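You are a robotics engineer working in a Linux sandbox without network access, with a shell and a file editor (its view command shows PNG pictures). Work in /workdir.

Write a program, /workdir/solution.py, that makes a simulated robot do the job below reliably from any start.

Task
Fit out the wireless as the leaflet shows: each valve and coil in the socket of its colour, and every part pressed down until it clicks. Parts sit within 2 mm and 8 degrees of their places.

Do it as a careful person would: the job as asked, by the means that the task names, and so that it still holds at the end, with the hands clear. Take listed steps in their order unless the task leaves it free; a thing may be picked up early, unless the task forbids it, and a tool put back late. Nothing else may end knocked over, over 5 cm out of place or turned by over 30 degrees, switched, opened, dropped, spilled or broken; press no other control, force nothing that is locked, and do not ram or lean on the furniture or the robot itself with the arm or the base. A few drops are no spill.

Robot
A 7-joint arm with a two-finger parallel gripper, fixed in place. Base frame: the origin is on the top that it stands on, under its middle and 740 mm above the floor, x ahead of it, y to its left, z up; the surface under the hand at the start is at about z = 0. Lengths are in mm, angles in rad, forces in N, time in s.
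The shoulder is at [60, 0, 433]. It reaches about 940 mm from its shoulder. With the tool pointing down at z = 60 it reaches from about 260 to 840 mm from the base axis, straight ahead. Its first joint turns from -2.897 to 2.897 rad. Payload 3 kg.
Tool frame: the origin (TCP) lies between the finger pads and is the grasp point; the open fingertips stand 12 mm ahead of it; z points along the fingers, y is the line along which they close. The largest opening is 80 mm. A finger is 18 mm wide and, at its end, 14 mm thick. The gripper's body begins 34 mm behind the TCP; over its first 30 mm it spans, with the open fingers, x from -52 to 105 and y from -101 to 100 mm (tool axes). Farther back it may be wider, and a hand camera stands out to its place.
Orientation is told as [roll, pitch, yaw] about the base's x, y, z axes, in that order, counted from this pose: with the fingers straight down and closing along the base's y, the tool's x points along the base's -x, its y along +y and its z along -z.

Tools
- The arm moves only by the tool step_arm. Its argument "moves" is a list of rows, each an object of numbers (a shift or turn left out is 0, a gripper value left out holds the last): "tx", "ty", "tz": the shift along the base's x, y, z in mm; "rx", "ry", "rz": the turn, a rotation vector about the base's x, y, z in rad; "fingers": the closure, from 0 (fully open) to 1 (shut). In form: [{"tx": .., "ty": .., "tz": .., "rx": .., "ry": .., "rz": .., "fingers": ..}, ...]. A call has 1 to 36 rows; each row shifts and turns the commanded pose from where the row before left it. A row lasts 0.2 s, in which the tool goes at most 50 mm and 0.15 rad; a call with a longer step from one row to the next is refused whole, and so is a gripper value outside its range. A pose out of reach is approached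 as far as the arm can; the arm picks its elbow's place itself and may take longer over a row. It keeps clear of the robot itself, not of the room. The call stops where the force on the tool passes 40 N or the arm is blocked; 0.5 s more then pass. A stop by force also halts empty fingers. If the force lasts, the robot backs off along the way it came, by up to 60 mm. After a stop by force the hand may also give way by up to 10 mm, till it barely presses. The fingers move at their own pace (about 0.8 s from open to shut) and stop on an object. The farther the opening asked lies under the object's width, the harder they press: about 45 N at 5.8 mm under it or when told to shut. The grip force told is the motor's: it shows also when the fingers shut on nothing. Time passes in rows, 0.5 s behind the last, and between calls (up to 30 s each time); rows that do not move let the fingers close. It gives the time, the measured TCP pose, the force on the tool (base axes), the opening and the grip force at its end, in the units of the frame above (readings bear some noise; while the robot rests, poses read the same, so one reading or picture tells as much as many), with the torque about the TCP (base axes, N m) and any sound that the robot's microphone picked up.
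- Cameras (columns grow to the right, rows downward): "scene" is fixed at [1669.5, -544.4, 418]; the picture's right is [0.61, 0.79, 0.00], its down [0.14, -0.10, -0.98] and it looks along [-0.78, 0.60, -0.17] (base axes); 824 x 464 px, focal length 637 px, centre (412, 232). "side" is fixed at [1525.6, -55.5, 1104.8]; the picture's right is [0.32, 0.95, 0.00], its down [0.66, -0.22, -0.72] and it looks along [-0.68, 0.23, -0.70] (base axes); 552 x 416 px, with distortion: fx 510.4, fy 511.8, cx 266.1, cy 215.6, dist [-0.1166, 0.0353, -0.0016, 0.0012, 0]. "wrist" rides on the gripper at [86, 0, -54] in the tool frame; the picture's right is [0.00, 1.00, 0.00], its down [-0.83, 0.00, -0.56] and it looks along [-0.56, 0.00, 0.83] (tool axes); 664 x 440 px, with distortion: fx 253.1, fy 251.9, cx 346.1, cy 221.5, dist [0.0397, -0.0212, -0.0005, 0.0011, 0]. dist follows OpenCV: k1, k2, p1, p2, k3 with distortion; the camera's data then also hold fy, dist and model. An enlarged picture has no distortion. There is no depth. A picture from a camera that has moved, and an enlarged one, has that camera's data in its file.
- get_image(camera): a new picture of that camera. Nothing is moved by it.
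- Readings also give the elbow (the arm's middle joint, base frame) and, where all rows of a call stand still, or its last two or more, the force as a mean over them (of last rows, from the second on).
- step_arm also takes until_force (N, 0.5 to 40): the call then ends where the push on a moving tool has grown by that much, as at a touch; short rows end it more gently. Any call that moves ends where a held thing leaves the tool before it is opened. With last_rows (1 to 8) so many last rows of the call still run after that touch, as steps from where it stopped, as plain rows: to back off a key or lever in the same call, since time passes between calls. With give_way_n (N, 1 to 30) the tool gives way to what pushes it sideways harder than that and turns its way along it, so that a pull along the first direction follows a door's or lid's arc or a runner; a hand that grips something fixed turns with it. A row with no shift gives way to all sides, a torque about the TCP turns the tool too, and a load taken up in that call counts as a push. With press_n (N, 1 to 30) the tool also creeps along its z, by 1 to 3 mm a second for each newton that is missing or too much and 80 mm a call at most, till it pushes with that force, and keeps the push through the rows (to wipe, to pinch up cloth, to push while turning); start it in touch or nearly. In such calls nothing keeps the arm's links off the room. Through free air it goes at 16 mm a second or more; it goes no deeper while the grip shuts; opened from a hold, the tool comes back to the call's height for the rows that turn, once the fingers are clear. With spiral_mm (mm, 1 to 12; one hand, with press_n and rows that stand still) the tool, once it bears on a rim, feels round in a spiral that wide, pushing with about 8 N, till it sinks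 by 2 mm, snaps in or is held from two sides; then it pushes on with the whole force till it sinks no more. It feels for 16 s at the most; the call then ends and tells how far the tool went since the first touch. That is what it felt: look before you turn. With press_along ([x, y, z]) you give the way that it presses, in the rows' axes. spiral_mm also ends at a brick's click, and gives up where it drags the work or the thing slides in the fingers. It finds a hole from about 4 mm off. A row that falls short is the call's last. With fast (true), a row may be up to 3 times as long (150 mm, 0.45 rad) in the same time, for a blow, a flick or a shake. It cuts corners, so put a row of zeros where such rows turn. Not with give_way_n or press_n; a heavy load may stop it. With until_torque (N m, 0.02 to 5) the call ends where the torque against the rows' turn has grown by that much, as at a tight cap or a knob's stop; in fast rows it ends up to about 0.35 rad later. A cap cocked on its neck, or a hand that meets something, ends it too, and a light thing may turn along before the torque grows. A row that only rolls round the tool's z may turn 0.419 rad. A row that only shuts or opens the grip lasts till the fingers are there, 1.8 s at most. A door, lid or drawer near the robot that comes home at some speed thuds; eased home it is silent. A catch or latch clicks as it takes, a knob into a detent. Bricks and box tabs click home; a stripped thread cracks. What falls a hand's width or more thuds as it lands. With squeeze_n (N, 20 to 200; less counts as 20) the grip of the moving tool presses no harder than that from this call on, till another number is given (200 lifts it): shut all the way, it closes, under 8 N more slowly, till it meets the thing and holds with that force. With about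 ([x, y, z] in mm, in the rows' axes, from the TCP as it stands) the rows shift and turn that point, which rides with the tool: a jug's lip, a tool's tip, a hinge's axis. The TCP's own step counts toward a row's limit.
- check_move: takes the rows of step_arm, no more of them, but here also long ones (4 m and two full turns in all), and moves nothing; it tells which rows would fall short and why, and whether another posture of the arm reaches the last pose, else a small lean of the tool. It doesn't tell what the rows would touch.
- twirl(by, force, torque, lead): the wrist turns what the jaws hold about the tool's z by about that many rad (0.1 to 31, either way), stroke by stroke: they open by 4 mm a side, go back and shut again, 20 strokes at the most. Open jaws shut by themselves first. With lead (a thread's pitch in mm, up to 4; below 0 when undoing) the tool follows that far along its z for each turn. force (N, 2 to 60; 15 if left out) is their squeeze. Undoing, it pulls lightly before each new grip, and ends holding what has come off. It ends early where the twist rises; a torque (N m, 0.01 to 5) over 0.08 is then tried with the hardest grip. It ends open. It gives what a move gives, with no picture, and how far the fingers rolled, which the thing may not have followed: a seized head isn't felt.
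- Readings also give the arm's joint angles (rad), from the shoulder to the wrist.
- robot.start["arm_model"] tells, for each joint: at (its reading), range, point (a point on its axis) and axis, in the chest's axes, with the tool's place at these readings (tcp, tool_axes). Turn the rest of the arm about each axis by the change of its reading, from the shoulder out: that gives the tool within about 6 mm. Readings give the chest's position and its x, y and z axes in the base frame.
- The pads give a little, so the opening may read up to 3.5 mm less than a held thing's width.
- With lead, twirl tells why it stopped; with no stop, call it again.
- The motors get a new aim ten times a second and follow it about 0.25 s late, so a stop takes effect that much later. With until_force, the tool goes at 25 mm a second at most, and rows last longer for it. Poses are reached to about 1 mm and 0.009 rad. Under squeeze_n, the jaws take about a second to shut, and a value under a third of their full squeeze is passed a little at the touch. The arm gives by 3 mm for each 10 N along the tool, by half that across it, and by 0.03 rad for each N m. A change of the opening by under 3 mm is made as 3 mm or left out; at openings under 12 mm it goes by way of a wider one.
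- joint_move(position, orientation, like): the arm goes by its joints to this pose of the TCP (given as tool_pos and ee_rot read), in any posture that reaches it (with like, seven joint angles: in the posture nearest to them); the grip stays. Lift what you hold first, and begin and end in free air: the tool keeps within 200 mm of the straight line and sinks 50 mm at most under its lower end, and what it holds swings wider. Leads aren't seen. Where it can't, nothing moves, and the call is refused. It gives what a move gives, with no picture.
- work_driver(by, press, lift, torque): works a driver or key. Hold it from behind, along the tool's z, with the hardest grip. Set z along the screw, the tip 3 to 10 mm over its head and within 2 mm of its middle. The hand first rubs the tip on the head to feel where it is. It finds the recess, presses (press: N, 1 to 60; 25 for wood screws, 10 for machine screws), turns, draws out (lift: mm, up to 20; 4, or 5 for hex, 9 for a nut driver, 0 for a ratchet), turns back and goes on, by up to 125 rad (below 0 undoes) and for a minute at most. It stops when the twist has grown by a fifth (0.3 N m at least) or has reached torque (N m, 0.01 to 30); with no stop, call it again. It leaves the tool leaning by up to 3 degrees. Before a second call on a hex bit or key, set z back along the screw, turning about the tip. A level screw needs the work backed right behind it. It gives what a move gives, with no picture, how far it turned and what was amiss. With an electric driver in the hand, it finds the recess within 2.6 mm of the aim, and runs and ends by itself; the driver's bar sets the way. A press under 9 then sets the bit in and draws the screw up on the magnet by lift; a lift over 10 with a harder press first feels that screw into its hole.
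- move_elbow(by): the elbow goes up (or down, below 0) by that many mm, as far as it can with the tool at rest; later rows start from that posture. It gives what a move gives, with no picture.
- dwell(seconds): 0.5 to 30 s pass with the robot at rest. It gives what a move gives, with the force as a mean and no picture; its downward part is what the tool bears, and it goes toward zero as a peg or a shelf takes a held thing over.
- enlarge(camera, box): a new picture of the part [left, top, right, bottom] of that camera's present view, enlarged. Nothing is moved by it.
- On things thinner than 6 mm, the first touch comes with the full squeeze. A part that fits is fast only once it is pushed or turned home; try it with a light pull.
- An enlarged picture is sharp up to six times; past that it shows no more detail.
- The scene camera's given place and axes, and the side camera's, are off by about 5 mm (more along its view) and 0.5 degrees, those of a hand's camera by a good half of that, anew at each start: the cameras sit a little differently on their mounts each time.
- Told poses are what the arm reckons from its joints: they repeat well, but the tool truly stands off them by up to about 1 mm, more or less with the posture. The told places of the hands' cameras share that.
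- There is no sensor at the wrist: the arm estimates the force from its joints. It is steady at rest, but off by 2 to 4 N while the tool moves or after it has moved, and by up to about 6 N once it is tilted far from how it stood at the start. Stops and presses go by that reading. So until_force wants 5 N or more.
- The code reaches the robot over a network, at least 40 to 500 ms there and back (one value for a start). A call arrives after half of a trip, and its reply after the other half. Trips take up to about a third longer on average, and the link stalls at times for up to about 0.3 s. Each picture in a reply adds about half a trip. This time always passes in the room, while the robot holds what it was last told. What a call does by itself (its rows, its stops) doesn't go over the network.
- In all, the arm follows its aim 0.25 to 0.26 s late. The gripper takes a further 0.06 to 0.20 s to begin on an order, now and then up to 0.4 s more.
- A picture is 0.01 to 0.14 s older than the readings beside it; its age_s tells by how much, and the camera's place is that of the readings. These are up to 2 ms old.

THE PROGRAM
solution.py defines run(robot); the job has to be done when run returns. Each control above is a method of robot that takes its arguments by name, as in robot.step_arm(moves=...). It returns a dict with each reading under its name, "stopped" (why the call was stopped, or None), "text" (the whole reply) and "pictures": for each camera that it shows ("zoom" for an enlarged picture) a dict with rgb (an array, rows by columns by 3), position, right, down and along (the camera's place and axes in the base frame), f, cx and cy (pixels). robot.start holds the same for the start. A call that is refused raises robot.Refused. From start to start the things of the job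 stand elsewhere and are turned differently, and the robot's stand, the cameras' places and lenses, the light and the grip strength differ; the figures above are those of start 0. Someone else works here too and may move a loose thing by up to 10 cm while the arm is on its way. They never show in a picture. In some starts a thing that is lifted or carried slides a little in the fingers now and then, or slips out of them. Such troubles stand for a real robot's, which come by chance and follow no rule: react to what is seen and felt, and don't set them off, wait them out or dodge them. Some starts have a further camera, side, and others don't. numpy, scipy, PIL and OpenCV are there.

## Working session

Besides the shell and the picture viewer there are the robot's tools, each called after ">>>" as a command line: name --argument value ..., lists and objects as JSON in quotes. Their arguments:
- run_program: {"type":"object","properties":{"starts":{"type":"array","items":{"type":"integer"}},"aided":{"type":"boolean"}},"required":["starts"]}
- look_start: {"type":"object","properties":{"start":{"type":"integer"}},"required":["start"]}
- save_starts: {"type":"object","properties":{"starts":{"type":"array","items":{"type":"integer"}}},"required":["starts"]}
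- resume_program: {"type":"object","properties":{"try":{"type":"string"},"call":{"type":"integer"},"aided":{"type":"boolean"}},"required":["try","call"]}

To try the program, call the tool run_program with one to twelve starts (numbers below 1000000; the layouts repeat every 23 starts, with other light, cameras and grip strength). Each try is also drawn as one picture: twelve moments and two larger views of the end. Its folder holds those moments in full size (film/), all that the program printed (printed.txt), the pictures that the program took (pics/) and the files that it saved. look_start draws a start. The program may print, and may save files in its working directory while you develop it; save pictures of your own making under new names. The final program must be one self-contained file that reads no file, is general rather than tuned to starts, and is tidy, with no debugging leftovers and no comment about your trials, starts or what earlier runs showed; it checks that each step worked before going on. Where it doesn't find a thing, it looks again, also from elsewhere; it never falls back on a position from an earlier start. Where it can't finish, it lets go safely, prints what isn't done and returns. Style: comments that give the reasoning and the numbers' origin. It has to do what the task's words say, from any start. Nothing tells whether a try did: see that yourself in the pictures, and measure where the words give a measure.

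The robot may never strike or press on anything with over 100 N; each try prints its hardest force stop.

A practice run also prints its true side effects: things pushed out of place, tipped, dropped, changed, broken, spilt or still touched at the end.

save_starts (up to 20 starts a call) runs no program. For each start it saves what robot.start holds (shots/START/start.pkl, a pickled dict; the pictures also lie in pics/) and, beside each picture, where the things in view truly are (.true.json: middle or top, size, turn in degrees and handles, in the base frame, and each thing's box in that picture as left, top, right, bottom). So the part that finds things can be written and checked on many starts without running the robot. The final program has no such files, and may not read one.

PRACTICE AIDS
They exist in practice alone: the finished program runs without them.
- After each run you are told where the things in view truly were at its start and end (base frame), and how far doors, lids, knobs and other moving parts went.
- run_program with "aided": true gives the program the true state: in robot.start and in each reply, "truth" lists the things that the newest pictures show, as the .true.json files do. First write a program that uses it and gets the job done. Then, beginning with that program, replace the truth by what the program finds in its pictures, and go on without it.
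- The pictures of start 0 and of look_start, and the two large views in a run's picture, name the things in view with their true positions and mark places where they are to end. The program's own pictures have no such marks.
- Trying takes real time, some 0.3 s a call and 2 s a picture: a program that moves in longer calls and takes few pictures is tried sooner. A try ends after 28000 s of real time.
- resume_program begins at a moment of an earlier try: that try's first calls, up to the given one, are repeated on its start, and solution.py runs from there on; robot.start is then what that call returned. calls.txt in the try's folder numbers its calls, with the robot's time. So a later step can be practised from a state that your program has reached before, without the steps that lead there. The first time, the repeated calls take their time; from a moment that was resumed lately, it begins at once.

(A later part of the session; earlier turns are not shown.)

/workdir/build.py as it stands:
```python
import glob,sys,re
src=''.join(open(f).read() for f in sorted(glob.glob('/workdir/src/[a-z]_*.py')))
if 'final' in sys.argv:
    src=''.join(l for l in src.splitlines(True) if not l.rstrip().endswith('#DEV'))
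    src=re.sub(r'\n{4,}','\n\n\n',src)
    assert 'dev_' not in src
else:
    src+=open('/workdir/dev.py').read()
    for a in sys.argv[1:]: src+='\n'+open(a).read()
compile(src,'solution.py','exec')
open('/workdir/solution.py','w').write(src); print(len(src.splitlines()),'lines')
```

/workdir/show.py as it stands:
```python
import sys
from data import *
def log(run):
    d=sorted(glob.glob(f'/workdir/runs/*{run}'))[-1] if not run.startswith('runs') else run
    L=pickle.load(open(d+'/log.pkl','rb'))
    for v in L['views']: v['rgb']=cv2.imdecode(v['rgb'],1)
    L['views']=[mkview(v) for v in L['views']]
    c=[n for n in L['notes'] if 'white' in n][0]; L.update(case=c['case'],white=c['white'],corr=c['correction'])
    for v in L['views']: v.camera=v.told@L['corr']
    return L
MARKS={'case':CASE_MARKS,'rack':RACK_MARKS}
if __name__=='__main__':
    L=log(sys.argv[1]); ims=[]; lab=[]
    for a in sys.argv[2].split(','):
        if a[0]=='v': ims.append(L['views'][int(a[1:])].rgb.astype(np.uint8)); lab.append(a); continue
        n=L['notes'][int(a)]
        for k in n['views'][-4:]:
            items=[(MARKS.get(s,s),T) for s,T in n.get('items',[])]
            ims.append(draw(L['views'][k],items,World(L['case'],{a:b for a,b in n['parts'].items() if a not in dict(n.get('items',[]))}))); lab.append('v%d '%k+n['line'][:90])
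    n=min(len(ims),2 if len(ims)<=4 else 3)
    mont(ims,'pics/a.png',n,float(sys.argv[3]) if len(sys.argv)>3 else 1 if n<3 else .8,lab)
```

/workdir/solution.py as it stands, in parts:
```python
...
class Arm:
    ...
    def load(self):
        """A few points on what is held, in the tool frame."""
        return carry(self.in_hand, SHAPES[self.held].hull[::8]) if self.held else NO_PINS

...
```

>>> run_program --starts '[23001,23003,23005,23007,23010,23011,23013,23015,23016,23018,23020,23022]'

```text
start 23001: the program ran to its end; ended at 1956 s after 912 calls; force stops 1, the hardest at 40 N; side effects: none; picture: runs/040_start23001/film.png
truly, at the start (base frame, mm): grey radio valve middle [388.0, -330.0, 16.0], turned -99.0 degrees; gold radio valve middle [421.0, -174.0, 29.0], turned 91.0 degrees; red radio valve middle [651.0, -226.0, 29.0], turned -36.0 degrees; green tuning coil middle [329.0, -187.0, 29.0], turned 74.0 degrees; blue tuning coil middle [549.0, -327.0, 23.0], turned -115.0 degrees; frame aerial middle [675.0, -160.0, 86.0], turned 0.0 degrees; screening can middle [260.0, -132.0, 36.0], turned 6.0 degrees; tuning knob middle [236.0, -57.0, 24.0], turned 149.0 degrees; wireless case middle [430.0, -75.0, 46.0], turned 0.0 degrees; beige work board middle [430.0, -140.0, 12.0], turned 0.0 degrees; wireless leaflet middle [800.0, 125.0, 133.0], turned 0.0 degrees
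truly, at the end (base frame, mm): grey radio valve middle [332.0, -37.0, 109.0], turned 0.0 degrees; gold radio valve middle [403.0, -37.0, 116.0], turned -91.0 degrees; red radio valve middle [468.0, -37.0, 116.0], turned 90.0 degrees; green tuning coil middle [332.0, -115.0, 104.0], turned 0.0 degrees; blue tuning coil middle [402.0, -115.0, 110.0], turned 0.0 degrees; frame aerial middle [535.0, -37.0, 142.0], turned -180.0 degrees; screening can middle [332.0, -37.0, 115.0], turned 19.0 degrees; tuning knob middle [500.0, -115.0, 82.0], turned -38.0 degrees; wireless case middle [430.0, -75.0, 46.0], turned 0.0 degrees; beige work board middle [430.0, -140.0, 12.0], turned 0.0 degrees
Setback: the knob is not where it was
Setback: the gold valve left the fingers
Setback: the gold valve left the fingers
Setback: the gold valve left the fingers
Setback: the gold valve left the fingers
All parts are seated and have clicked.

start 23003: the program ran to its end; ended at 832 s after 445 calls; force stops 0; side effects: none; picture: runs/040_start23003/film.png
truly, at the start (base frame, mm): grey radio valve middle [533.0, 112.0, 17.0], turned -39.0 degrees; gold radio valve middle [508.0, 258.0, 29.0], turned 79.0 degrees; red radio valve middle [696.0, 232.0, 29.0], turned 20.0 degrees; green tuning coil middle [259.0, 171.0, 29.0], turned 164.0 degrees; blue tuning coil middle [386.0, 119.0, 21.0], turned -90.0 degrees; frame aerial middle [790.0, 253.0, 18.0], turned 98.0 degrees; screening can middle [216.0, 271.0, 36.0], turned 102.0 degrees; tuning knob middle [310.0, 255.0, 24.0], turned 93.0 degrees; beige work board middle [480.0, 310.0, 12.0], turned 0.0 degrees
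truly, at the end (base frame, mm): grey radio valve middle [382.0, 414.0, 109.0], turned 90.0 degrees; gold radio valve middle [453.0, 414.0, 116.0], turned 0.0 degrees; red radio valve middle [519.0, 413.0, 116.0], turned -90.0 degrees; green tuning coil middle [382.0, 336.0, 104.0], turned 180.0 degrees; blue tuning coil middle [452.0, 336.0, 110.0], turned 1.0 degrees; frame aerial middle [585.0, 414.0, 142.0], turned -180.0 degrees; screening can middle [382.0, 414.0, 115.0], turned -29.0 degrees; tuning knob middle [550.0, 336.0, 82.0], turned 122.0 degrees; wireless case middle [480.0, 376.0, 46.0], turned 0.0 degrees; beige work board middle [480.0, 310.0, 12.0], turned 0.0 degrees
All parts are seated and have clicked.

start 23005: the program ran to its end; ended at 909 s after 477 calls; force stops 0; side effects: none; picture: runs/040_start23005/film.png
truly, at the start (base frame, mm): grey radio valve middle [284.0, 261.0, 26.0], turned 91.0 degrees; gold radio valve middle [637.0, 106.0, 19.0], turned -174.0 degrees; red radio valve middle [640.0, 205.0, 60.0], turned 0.0 degrees; green tuning coil middle [569.0, 117.0, 21.0], turned -64.0 degrees; blue tuning coil middle [347.0, 78.0, 19.0], turned -100.0 degrees; frame aerial middle [755.0, 290.0, 27.0], turned 160.0 degrees; screening can middle [263.0, 395.0, 36.0], turned 152.0 degrees; tuning knob middle [173.0, 269.0, 24.0], turned -107.0 degrees; wireless case middle [480.0, 375.0, 46.0], turned 0.0 degrees; beige work board middle [480.0, 310.0, 12.0], turned 0.0 degrees
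truly, at the end (base frame, mm): grey radio valve middle [382.0, 414.0, 109.0], turned 179.0 degrees; gold radio valve middle [452.0, 413.0, 116.0], turned 0.0 degrees; red radio valve middle [519.0, 414.0, 116.0], turned 90.0 degrees; green tuning coil middle [382.0, 336.0, 104.0], turned -180.0 degrees; blue tuning coil middle [452.0, 336.0, 110.0], turned 180.0 degrees; frame aerial middle [585.0, 414.0, 142.0], turned 180.0 degrees; screening can middle [382.0, 414.0, 115.0], turned -143.0 degrees; tuning knob middle [550.0, 336.0, 82.0], turned 100.0 degrees; wireless case middle [480.0, 376.0, 46.0], turned 0.0 degrees; beige work board middle [480.0, 311.0, 12.0], turned 0.0 degrees
All parts are seated and have clicked.

start 23007: the program ran to its end; ended at 985 s after 412 calls; force stops 0; side effects: none; picture: runs/040_start23007/film.png
truly, at the start (base frame, mm): grey radio valve middle [548.0, -65.0, 16.0], turned 105.0 degrees; gold radio valve middle [421.0, -60.0, 29.0], turned -153.0 degrees; red radio valve middle [601.0, 280.0, 29.0], turned 127.0 degrees; green tuning coil middle [587.0, 107.0, 29.0], turned 137.0 degrees; blue tuning coil middle [695.0, 87.0, 19.0], turned 115.0 degrees; frame aerial middle [709.0, 392.0, 18.0], turned 175.0 degrees; screening can middle [338.0, 54.0, 36.0], turned 111.0 degrees; tuning knob middle [269.0, 122.0, 24.0], turned 171.0 degrees; wireless case middle [428.0, 251.0, 46.0], turned 45.0 degrees; beige work board middle [474.0, 205.0, 12.0], turned 45.0 degrees; wireless leaflet middle [548.0, 654.0, 133.0], turned 45.0 degrees
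truly, at the end (base frame, mm): grey radio valve middle [332.0, 209.0, 109.0], turned -135.0 degrees; gold radio valve middle [382.0, 258.0, 116.0], turned -45.0 degrees; red radio valve middle [429.0, 305.0, 116.0], turned 136.0 degrees; green tuning coil middle [387.0, 154.0, 104.0], turned -135.0 degrees; blue tuning coil middle [437.0, 203.0, 110.0], turned -134.0 degrees; frame aerial middle [476.0, 352.0, 142.0], turned -135.0 degrees; screening can middle [332.0, 209.0, 115.0], turned 164.0 degrees; tuning knob middle [506.0, 272.0, 82.0], turned -84.0 degrees; wireless case middle [428.0, 251.0, 46.0], turned 45.0 degrees; beige work board middle [474.0, 205.0, 12.0], turned 45.0 degrees
All parts are seated and have clicked.

start 23010: the program ran to its end; ended at 995 s after 467 calls; force stops 0; side effects: none; picture: runs/040_start23010/film.png
truly, at the start (base frame, mm): grey radio valve middle [226.0, -392.0, 26.0], turned -179.0 degrees; gold radio valve middle [202.0, -310.0, 29.0], turned 67.0 degrees; red radio valve middle [715.0, -358.0, 29.0], turned -42.0 degrees; green tuning coil middle [346.0, -423.0, 19.0], turned 0.0 degrees; blue tuning coil middle [537.0, -445.0, 19.0], turned -45.0 degrees; frame aerial middle [437.0, -266.0, 63.0], turned -2.0 degrees; screening can middle [194.0, -238.0, 35.0], turned 80.0 degrees; tuning knob middle [280.0, -236.0, 24.0], turned 126.0 degrees
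truly, at the end (base frame, mm): grey radio valve middle [382.0, -137.0, 109.0], turned 90.0 degrees; gold radio valve middle [452.0, -137.0, 116.0], turned 0.0 degrees; red radio valve middle [518.0, -137.0, 116.0], turned -90.0 degrees; green tuning coil middle [382.0, -215.0, 104.0], turned -1.0 degrees; blue tuning coil middle [452.0, -215.0, 110.0], turned 0.0 degrees; frame aerial middle [585.0, -137.0, 142.0], turned 0.0 degrees; screening can middle [382.0, -137.0, 115.0], turned -127.0 degrees; tuning knob middle [550.0, -215.0, 82.0], turned 177.0 degrees; wireless case middle [480.0, -175.0, 46.0], turned 0.0 degrees; beige work board middle [480.0, -240.0, 12.0], turned 0.0 degrees
Setback: the aerial left the fingers
Setback: the green coil is not where it was
All parts are seated and have clicked.

start 23011: the program ran to its end; ended at 778 s after 412 calls; force stops 0; side effects: none; picture: runs/040_start23011/film.png
truly, at the start (base frame, mm): grey radio valve middle [386.0, 435.0, 17.0], turned -56.0 degrees; gold radio valve middle [383.0, 568.0, 22.0], turned 30.0 degrees; red radio valve middle [295.0, 640.0, 60.0], turned 90.0 degrees; green tuning coil middle [247.0, 478.0, 29.0], turned -146.0 degrees; blue tuning coil middle [274.0, 744.0, 29.0], turned 163.0 degrees; frame aerial middle [210.0, 725.0, 86.0], turned 90.0 degrees; screening can middle [211.0, 271.0, 36.0], turned -139.0 degrees; tuning knob middle [111.0, 278.0, 24.0], turned 23.0 degrees
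truly, at the end (base frame, mm): grey radio valve middle [87.0, 382.0, 109.0], turned -180.0 degrees; gold radio valve middle [87.0, 452.0, 116.0], turned 90.0 degrees; red radio valve middle [87.0, 518.0, 116.0], turned 180.0 degrees; green tuning coil middle [165.0, 382.0, 104.0], turned -90.0 degrees; blue tuning coil middle [165.0, 452.0, 110.0], turned 89.0 degrees; frame aerial middle [87.0, 585.0, 142.0], turned 90.0 degrees; screening can middle [87.0, 382.0, 115.0], turned 32.0 degrees; tuning knob middle [165.0, 550.0, 82.0], turned -118.0 degrees; wireless case middle [125.0, 480.0, 46.0], turned 90.0 degrees; beige work board middle [190.0, 480.0, 12.0], turned 90.0 degrees
All parts are seated and have clicked.

start 23013: the program ran to its end; ended at 1070 s after 543 calls; force stops 0; side effects: none; picture: runs/040_start23013/film.png
truly, at the start (base frame, mm): grey radio valve middle [465.0, -30.0, 26.0], turned 154.0 degrees; gold radio valve middle [731.0, 23.0, 19.0], turned -65.0 degrees; red radio valve middle [654.0, 249.0, 29.0], turned -141.0 degrees; green tuning coil middle [573.0, 228.0, 37.0], turned -135.0 degrees; blue tuning coil middle [558.0, 25.0, 19.0], turned -22.0 degrees; frame aerial middle [671.0, 388.0, 16.0], turned 35.0 degrees; screening can middle [285.0, -44.0, 36.0], turned 88.0 degrees; tuning knob middle [246.0, 82.0, 24.0], turned 47.0 degrees; beige work board middle [438.0, 170.0, 12.0], turned 45.0 degrees
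truly, at the end (base frame, mm): grey radio valve middle [297.0, 173.0, 109.0], turned 136.0 degrees; gold radio valve middle [346.0, 223.0, 116.0], turned 135.0 degrees; red radio valve middle [393.0, 270.0, 116.0], turned 45.0 degrees; green tuning coil middle [352.0, 118.0, 104.0], turned -134.0 degrees; blue tuning coil middle [401.0, 168.0, 110.0], turned 45.0 degrees; frame aerial middle [440.0, 317.0, 142.0], turned -135.0 degrees; screening can middle [297.0, 173.0, 115.0], turned 136.0 degrees; tuning knob middle [471.0, 237.0, 82.0], turned -82.0 degrees; wireless case middle [393.0, 216.0, 46.0], turned 45.0 degrees; beige work board middle [439.0, 170.0, 12.0], turned 45.0 degrees
All parts are seated and have clicked.

start 23015: the program ran to its end; ended at 1112 s after 571 calls; force stops 0; side effects: none; picture: runs/040_start23015/film.png
truly, at the start (base frame, mm): grey radio valve middle [254.0, 261.0, 26.0], turned -91.0 degrees; gold radio valve middle [287.0, 623.0, 29.0], turned 178.0 degrees; red radio valve middle [246.0, 714.0, 29.0], turned 102.0 degrees; green tuning coil middle [331.0, 509.0, 19.0], turned -49.0 degrees; blue tuning coil middle [415.0, 485.0, 19.0], turned 47.0 degrees; frame aerial middle [186.0, 783.0, 18.0], turned -131.0 degrees; screening can middle [177.0, 274.0, 36.0], turned -167.0 degrees; tuning knob middle [45.0, 245.0, 24.0], turned 90.0 degrees; wireless case middle [75.0, 480.0, 46.0], turned 90.0 degrees; beige work board middle [140.0, 480.0, 12.0], turned 90.0 degrees
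truly, at the end (base frame, mm): grey radio valve middle [37.0, 382.0, 109.0], turned 90.0 degrees; gold radio valve middle [37.0, 452.0, 116.0], turned 180.0 degrees; red radio valve middle [37.0, 518.0, 116.0], turned -179.0 degrees; green tuning coil middle [115.0, 382.0, 104.0], turned 90.0 degrees; blue tuning coil middle [115.0, 452.0, 110.0], turned 90.0 degrees; frame aerial middle [37.0, 585.0, 142.0], turned -90.0 degrees; screening can middle [37.0, 382.0, 115.0], turned -150.0 degrees; tuning knob middle [115.0, 550.0, 82.0], turned 98.0 degrees; wireless case middle [75.0, 480.0, 46.0], turned 90.0 degrees; beige work board middle [140.0, 480.0, 12.0], turned 90.0 degrees
Setback: the gold valve left the fingers
Setback: a move was stopped (None)
Setback: the aerial left the fingers
All parts are seated and have clicked.

start 23016: the program ran to its end; ended at 869 s after 458 calls; force stops 0; side effects: none; picture: runs/040_start23016/film.png
truly, at the start (base frame, mm): grey radio valve middle [403.0, 315.0, 17.0], turned 142.0 degrees; gold radio valve middle [448.0, 346.0, 22.0], turned 131.0 degrees; red radio valve middle [287.0, 73.0, 29.0], turned 29.0 degrees; green tuning coil middle [351.0, 198.0, 29.0], turned -50.0 degrees; blue tuning coil middle [602.0, 399.0, 29.0], turned 131.0 degrees; frame aerial middle [296.0, -57.0, 20.0], turned 30.0 degrees; screening can middle [717.0, 308.0, 36.0], turned -27.0 degrees; tuning knob middle [750.0, 247.0, 24.0], turned -135.0 degrees
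truly, at the end (base frame, mm): grey radio valve middle [658.0, 145.0, 109.0], turned -45.0 degrees; gold radio valve middle [609.0, 96.0, 116.0], turned -135.0 degrees; red radio valve middle [562.0, 48.0, 116.0], turned 45.0 degrees; green tuning coil middle [603.0, 200.0, 104.0], turned 45.0 degrees; blue tuning coil middle [554.0, 151.0, 110.0], turned -135.0 degrees; frame aerial middle [515.0, 1.0, 142.0], turned 45.0 degrees; screening can middle [659.0, 145.0, 115.0], turned -40.0 degrees; tuning knob middle [485.0, 81.0, 82.0], turned 30.0 degrees; wireless case middle [562.0, 103.0, 46.0], turned -135.0 degrees; beige work board middle [516.0, 149.0, 12.0], turned -135.0 degrees; wireless leaflet middle [442.0, -300.0, 133.0], turned -135.0 degrees
All parts are seated and have clicked.

start 23018: the program ran to its end; ended at 1030 s after 558 calls; force stops 0; side effects: none; picture: runs/040_start23018/film.png
truly, at the start (base frame, mm): grey radio valve middle [516.0, -102.0, 16.0], turned -177.0 degrees; gold radio valve middle [551.0, 74.0, 29.0], turned 138.0 degrees; red radio valve middle [633.0, 274.0, 29.0], turned 64.0 degrees; green tuning coil middle [358.0, -69.0, 29.0], turned -148.0 degrees; blue tuning coil middle [709.0, 237.0, 29.0], turned -57.0 degrees; frame aerial middle [654.0, 373.0, 22.0], turned -128.0 degrees; screening can middle [273.0, 32.0, 36.0], turned -157.0 degrees; tuning knob middle [267.0, -70.0, 24.0], turned -140.0 degrees; wireless case middle [392.0, 216.0, 46.0], turned 45.0 degrees; wireless leaflet middle [513.0, 619.0, 133.0], turned 45.0 degrees; beige work board middle [438.0, 170.0, 12.0], turned 45.0 degrees
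truly, at the end (base frame, mm): grey radio valve middle [296.0, 174.0, 109.0], turned 135.0 degrees; gold radio valve middle [346.0, 223.0, 116.0], turned -45.0 degrees; red radio valve middle [393.0, 270.0, 116.0], turned 135.0 degrees; green tuning coil middle [352.0, 118.0, 104.0], turned 45.0 degrees; blue tuning coil middle [401.0, 168.0, 110.0], turned 46.0 degrees; frame aerial middle [440.0, 317.0, 142.0], turned -135.0 degrees; screening can middle [297.0, 173.0, 115.0], turned 61.0 degrees; tuning knob middle [470.0, 237.0, 82.0], turned 174.0 degrees; wireless case middle [393.0, 216.0, 46.0], turned 45.0 degrees; beige work board middle [439.0, 170.0, 12.0], turned 45.0 degrees
Setback: the green coil left the fingers
Setback: the knob left the fingers
Setback: the knob left the fingers
All parts are seated and have clicked.

start 23020: the program ran to its end; ended at 966 s after 478 calls; force stops 0; side effects: none; picture: runs/040_start23020/film.png
truly, at the start (base frame, mm): grey radio valve middle [425.0, -329.0, 20.0], turned -124.0 degrees; gold radio valve middle [610.0, -295.0, 29.0], turned 100.0 degrees; red radio valve middle [757.0, -228.0, 29.0], turned -177.0 degrees; green tuning coil middle [355.0, -186.0, 29.0], turned 75.0 degrees; blue tuning coil middle [340.0, -377.0, 19.0], turned -112.0 degrees; frame aerial middle [748.0, -145.0, 29.0], turned -83.0 degrees; screening can middle [249.0, -178.0, 36.0], turned -18.0 degrees; tuning knob middle [245.0, -45.0, 24.0], turned 0.0 degrees; wireless case middle [480.0, -75.0, 46.0], turned 0.0 degrees; beige work board middle [480.0, -140.0, 12.0], turned 0.0 degrees
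truly, at the end (base frame, mm): grey radio valve middle [382.0, -37.0, 109.0], turned 90.0 degrees; gold radio valve middle [453.0, -37.0, 116.0], turned -90.0 degrees; red radio valve middle [519.0, -38.0, 116.0], turned -179.0 degrees; green tuning coil middle [382.0, -115.0, 104.0], turned -180.0 degrees; blue tuning coil middle [452.0, -115.0, 110.0], turned 180.0 degrees; frame aerial middle [585.0, -37.0, 142.0], turned 0.0 degrees; screening can middle [382.0, -37.0, 115.0], turned 124.0 degrees; tuning knob middle [550.0, -115.0, 82.0], turned -23.0 degrees; wireless case middle [480.0, -75.0, 46.0], turned 0.0 degrees; beige work board middle [480.0, -140.0, 12.0], turned 0.0 degrees
Setback: the knob is not where it was
All parts are seated and have clicked.

start 23022: the program ran to its end; ended at 1138 s after 552 calls; force stops 0; side effects: none; picture: runs/040_start23022/film.png
truly, at the start (base frame, mm): grey radio valve middle [114.0, 318.0, 17.0], turned 102.0 degrees; gold radio valve middle [121.0, 395.0, 22.0], turned -99.0 degrees; red radio valve middle [273.0, 267.0, 29.0], turned -8.0 degrees; green tuning coil middle [141.0, 618.0, 28.0], turned -166.0 degrees; blue tuning coil middle [255.0, 531.0, 29.0], turned -29.0 degrees; frame aerial middle [290.0, 175.0, 86.0], turned -90.0 degrees; screening can middle [266.0, 685.0, 36.0], turned -87.0 degrees; tuning knob middle [347.0, 654.0, 24.0], turned 75.0 degrees; wireless leaflet middle [575.0, 50.0, 133.0], turned -90.0 degrees; wireless case middle [375.0, 420.0, 46.0], turned -90.0 degrees; beige work board middle [310.0, 420.0, 12.0], turned -90.0 degrees
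truly, at the end (base frame, mm): grey radio valve middle [413.0, 519.0, 109.0], turned 0.0 degrees; gold radio valve middle [413.0, 449.0, 116.0], turned -90.0 degrees; red radio valve middle [414.0, 383.0, 116.0], turned 90.0 degrees; green tuning coil middle [335.0, 519.0, 104.0], turned -90.0 degrees; blue tuning coil middle [335.0, 449.0, 110.0], turned -90.0 degrees; frame aerial middle [413.0, 316.0, 142.0], turned -90.0 degrees; screening can middle [413.0, 519.0, 115.0], turned -10.0 degrees; tuning knob middle [335.0, 351.0, 82.0], turned -122.0 degrees; wireless case middle [375.0, 421.0, 46.0], turned -90.0 degrees; beige work board middle [310.0, 420.0, 12.0], turned -90.0 degrees
All parts are seated and have clicked.
```

```bash
cd /workdir; python build.py; cat > t54.py <<'EOF'
from show import *
import collections
S=collections.defaultdict(lambda:[0,0])
for d in sorted(glob.glob('runs/02[789]_*')+glob.glob('runs/03[179]_*')):
    N=pickle.load(open(d+'/log.pkl','rb'))['notes']
    for i,n in enumerate(N):
        w=n['line'].split()
        if w[2]=='gripped':
            g=[m for m in N[:i] if m['line'].split()[2]=='grip'][-1]['line']
            nxt=N[i+1:]; end=next((j for j,m in enumerate(nxt) if m['line'].split()[2] in('==','!!')),len(nxt)-1)
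            ih=nxt[0]['in_hand']; name=g.split()[3]
            if ih is None: continue
            # where the part's axis passes the tool's z line
            p,a=ih[:3,3],ih[:3,2]; ahead=(p[2]*a[0]-p[0]*a[2])/max(abs(a[0]),.2)*np.sign(a[0]); side=abs(p[2]*a[0]-p[0]*a[2])
            lost='Dropped' in nxt[end]['line']
            key=(name if name in('aerial','knob','can') else 'round',int(np.clip(side//2,0,4))*2)
            S[key][0]+=1; S[key][1]+=lost
            if name=='aerial' and (lost or '11510' in d or '11533' in d): print(d[5:],g,'| open',w[3],'off-centre %.1f'%side,'LOST' if lost else '')
for k in sorted(S): print(k,S[k])
EOF
python t54.py; python build.py final; cmp solution.py solution_040.py
```

```text
2768 lines
029_start9213 210 t664 grip aerial 9.25 h40 a55 t-0 7.60  | open 7.90 off-centre 4.2 LOST
031_start11510 152 t554 grip aerial 7.15 h38 a55 t-0 7.60  | open 8.00 off-centre 1.5 LOST
031_start11510 167 t651 grip aerial 7.17 h38 a55 t-0 7.60  | open 8.00 off-centre 2.0 
031_start11510 186 t718 grip aerial 1.34 h114 a-0 t-90 7.60  | open 8.00 off-centre 0.0 
037_start11510 179 t697 grip aerial 7.16 h37 a-80 t180 7.60  | open 7.20 off-centre 1.8 
037_start11510 199 t768 grip aerial 7.96 h38 a-80 t180 7.60  | open 7.20 off-centre 5.4 LOST
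037_start11510 216 t868 grip aerial 7.96 h38 a-80 t180 7.60  | open 7.20 off-centre 4.0 
039_start11533 158 t449 grip aerial 7.05 h38 a55 t-0 7.60  | open 8.00 off-centre 2.4 LOST
039_start11533 171 t526 grip aerial 7.49 h37 a-80 t180 7.60  | open 7.30 off-centre 1.5 
('aerial', 0) [35, 1]
('aerial', 2) [7, 1]
('aerial', 4) [31, 2]
('aerial', 6) [13, 0]
('aerial', 8) [4, 0]
('can', 0) [22, 2]
('can', 2) [11, 0]
('can', 4) [26, 0]
('knob', 0) [62, 1]
('knob', 2) [1, 0]
('round', 0) [96, 2]
('round', 2) [123, 12]
('round', 4) [119, 7]
('round', 6) [37, 3]
('round', 8) [10, 0]
2648 lines
```

View /workdir/runs/040_start23001/film.png

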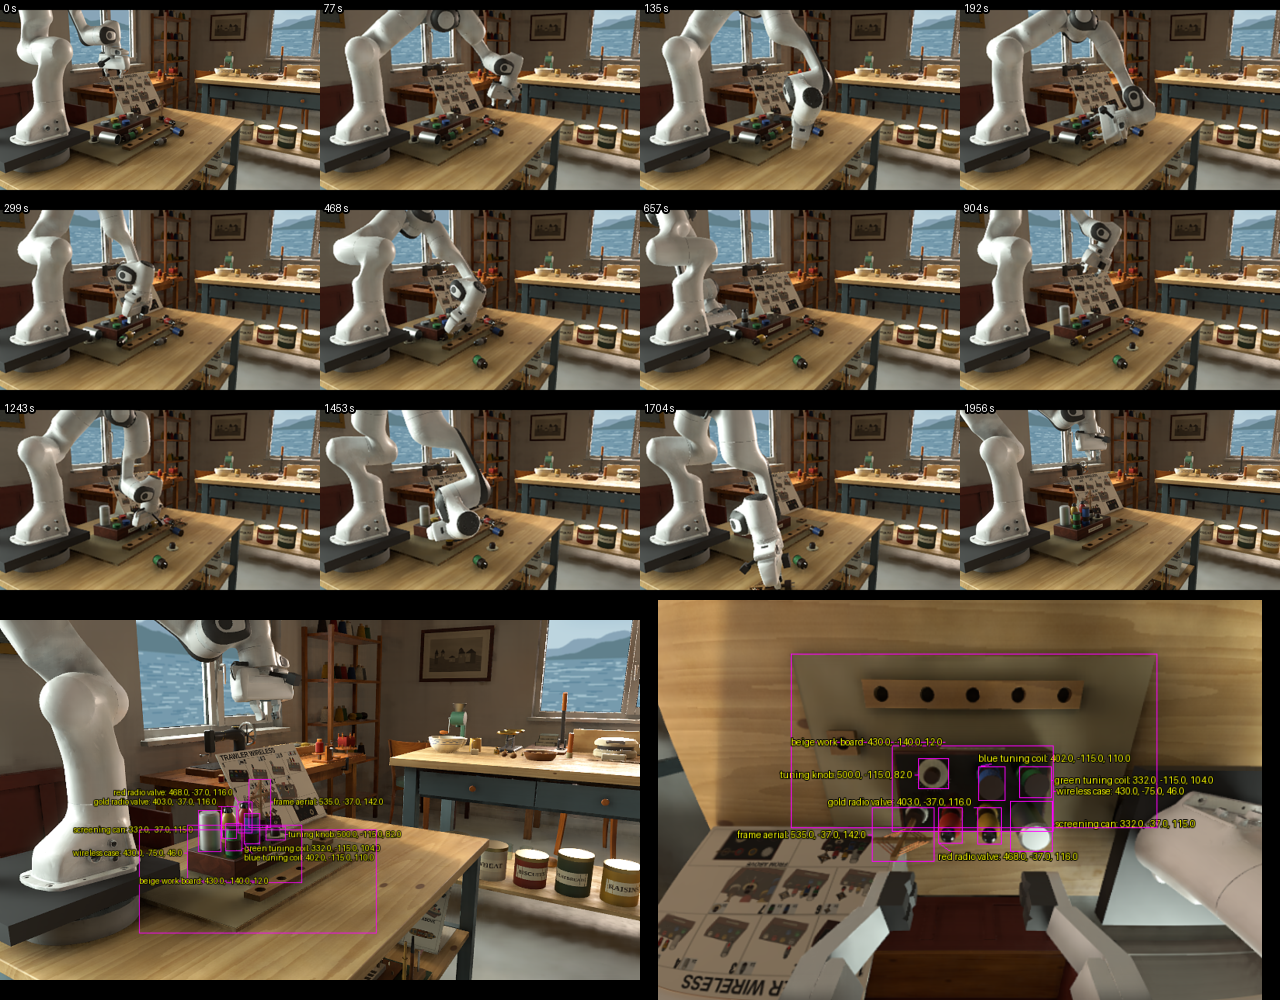

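```bash
cd /workdir && cmp solution.py solution_040.py && echo identical && python -m py_compile solution.py && echo compiles && wc -l solution.py && grep -nE "open\(|pickle|truth|np\.load|imread|imwrite|np\.save" solution.py; ls runs | tail -15
```

```text
identical
compiles
2648 solution.py
039_start11521
039_start11522
039_start11533
040_start23001
040_start23003
040_start23005
040_start23007
040_start23010
040_start23011
040_start23013
040_start23015
040_start23016
040_start23018
040_start23020
040_start23022
```

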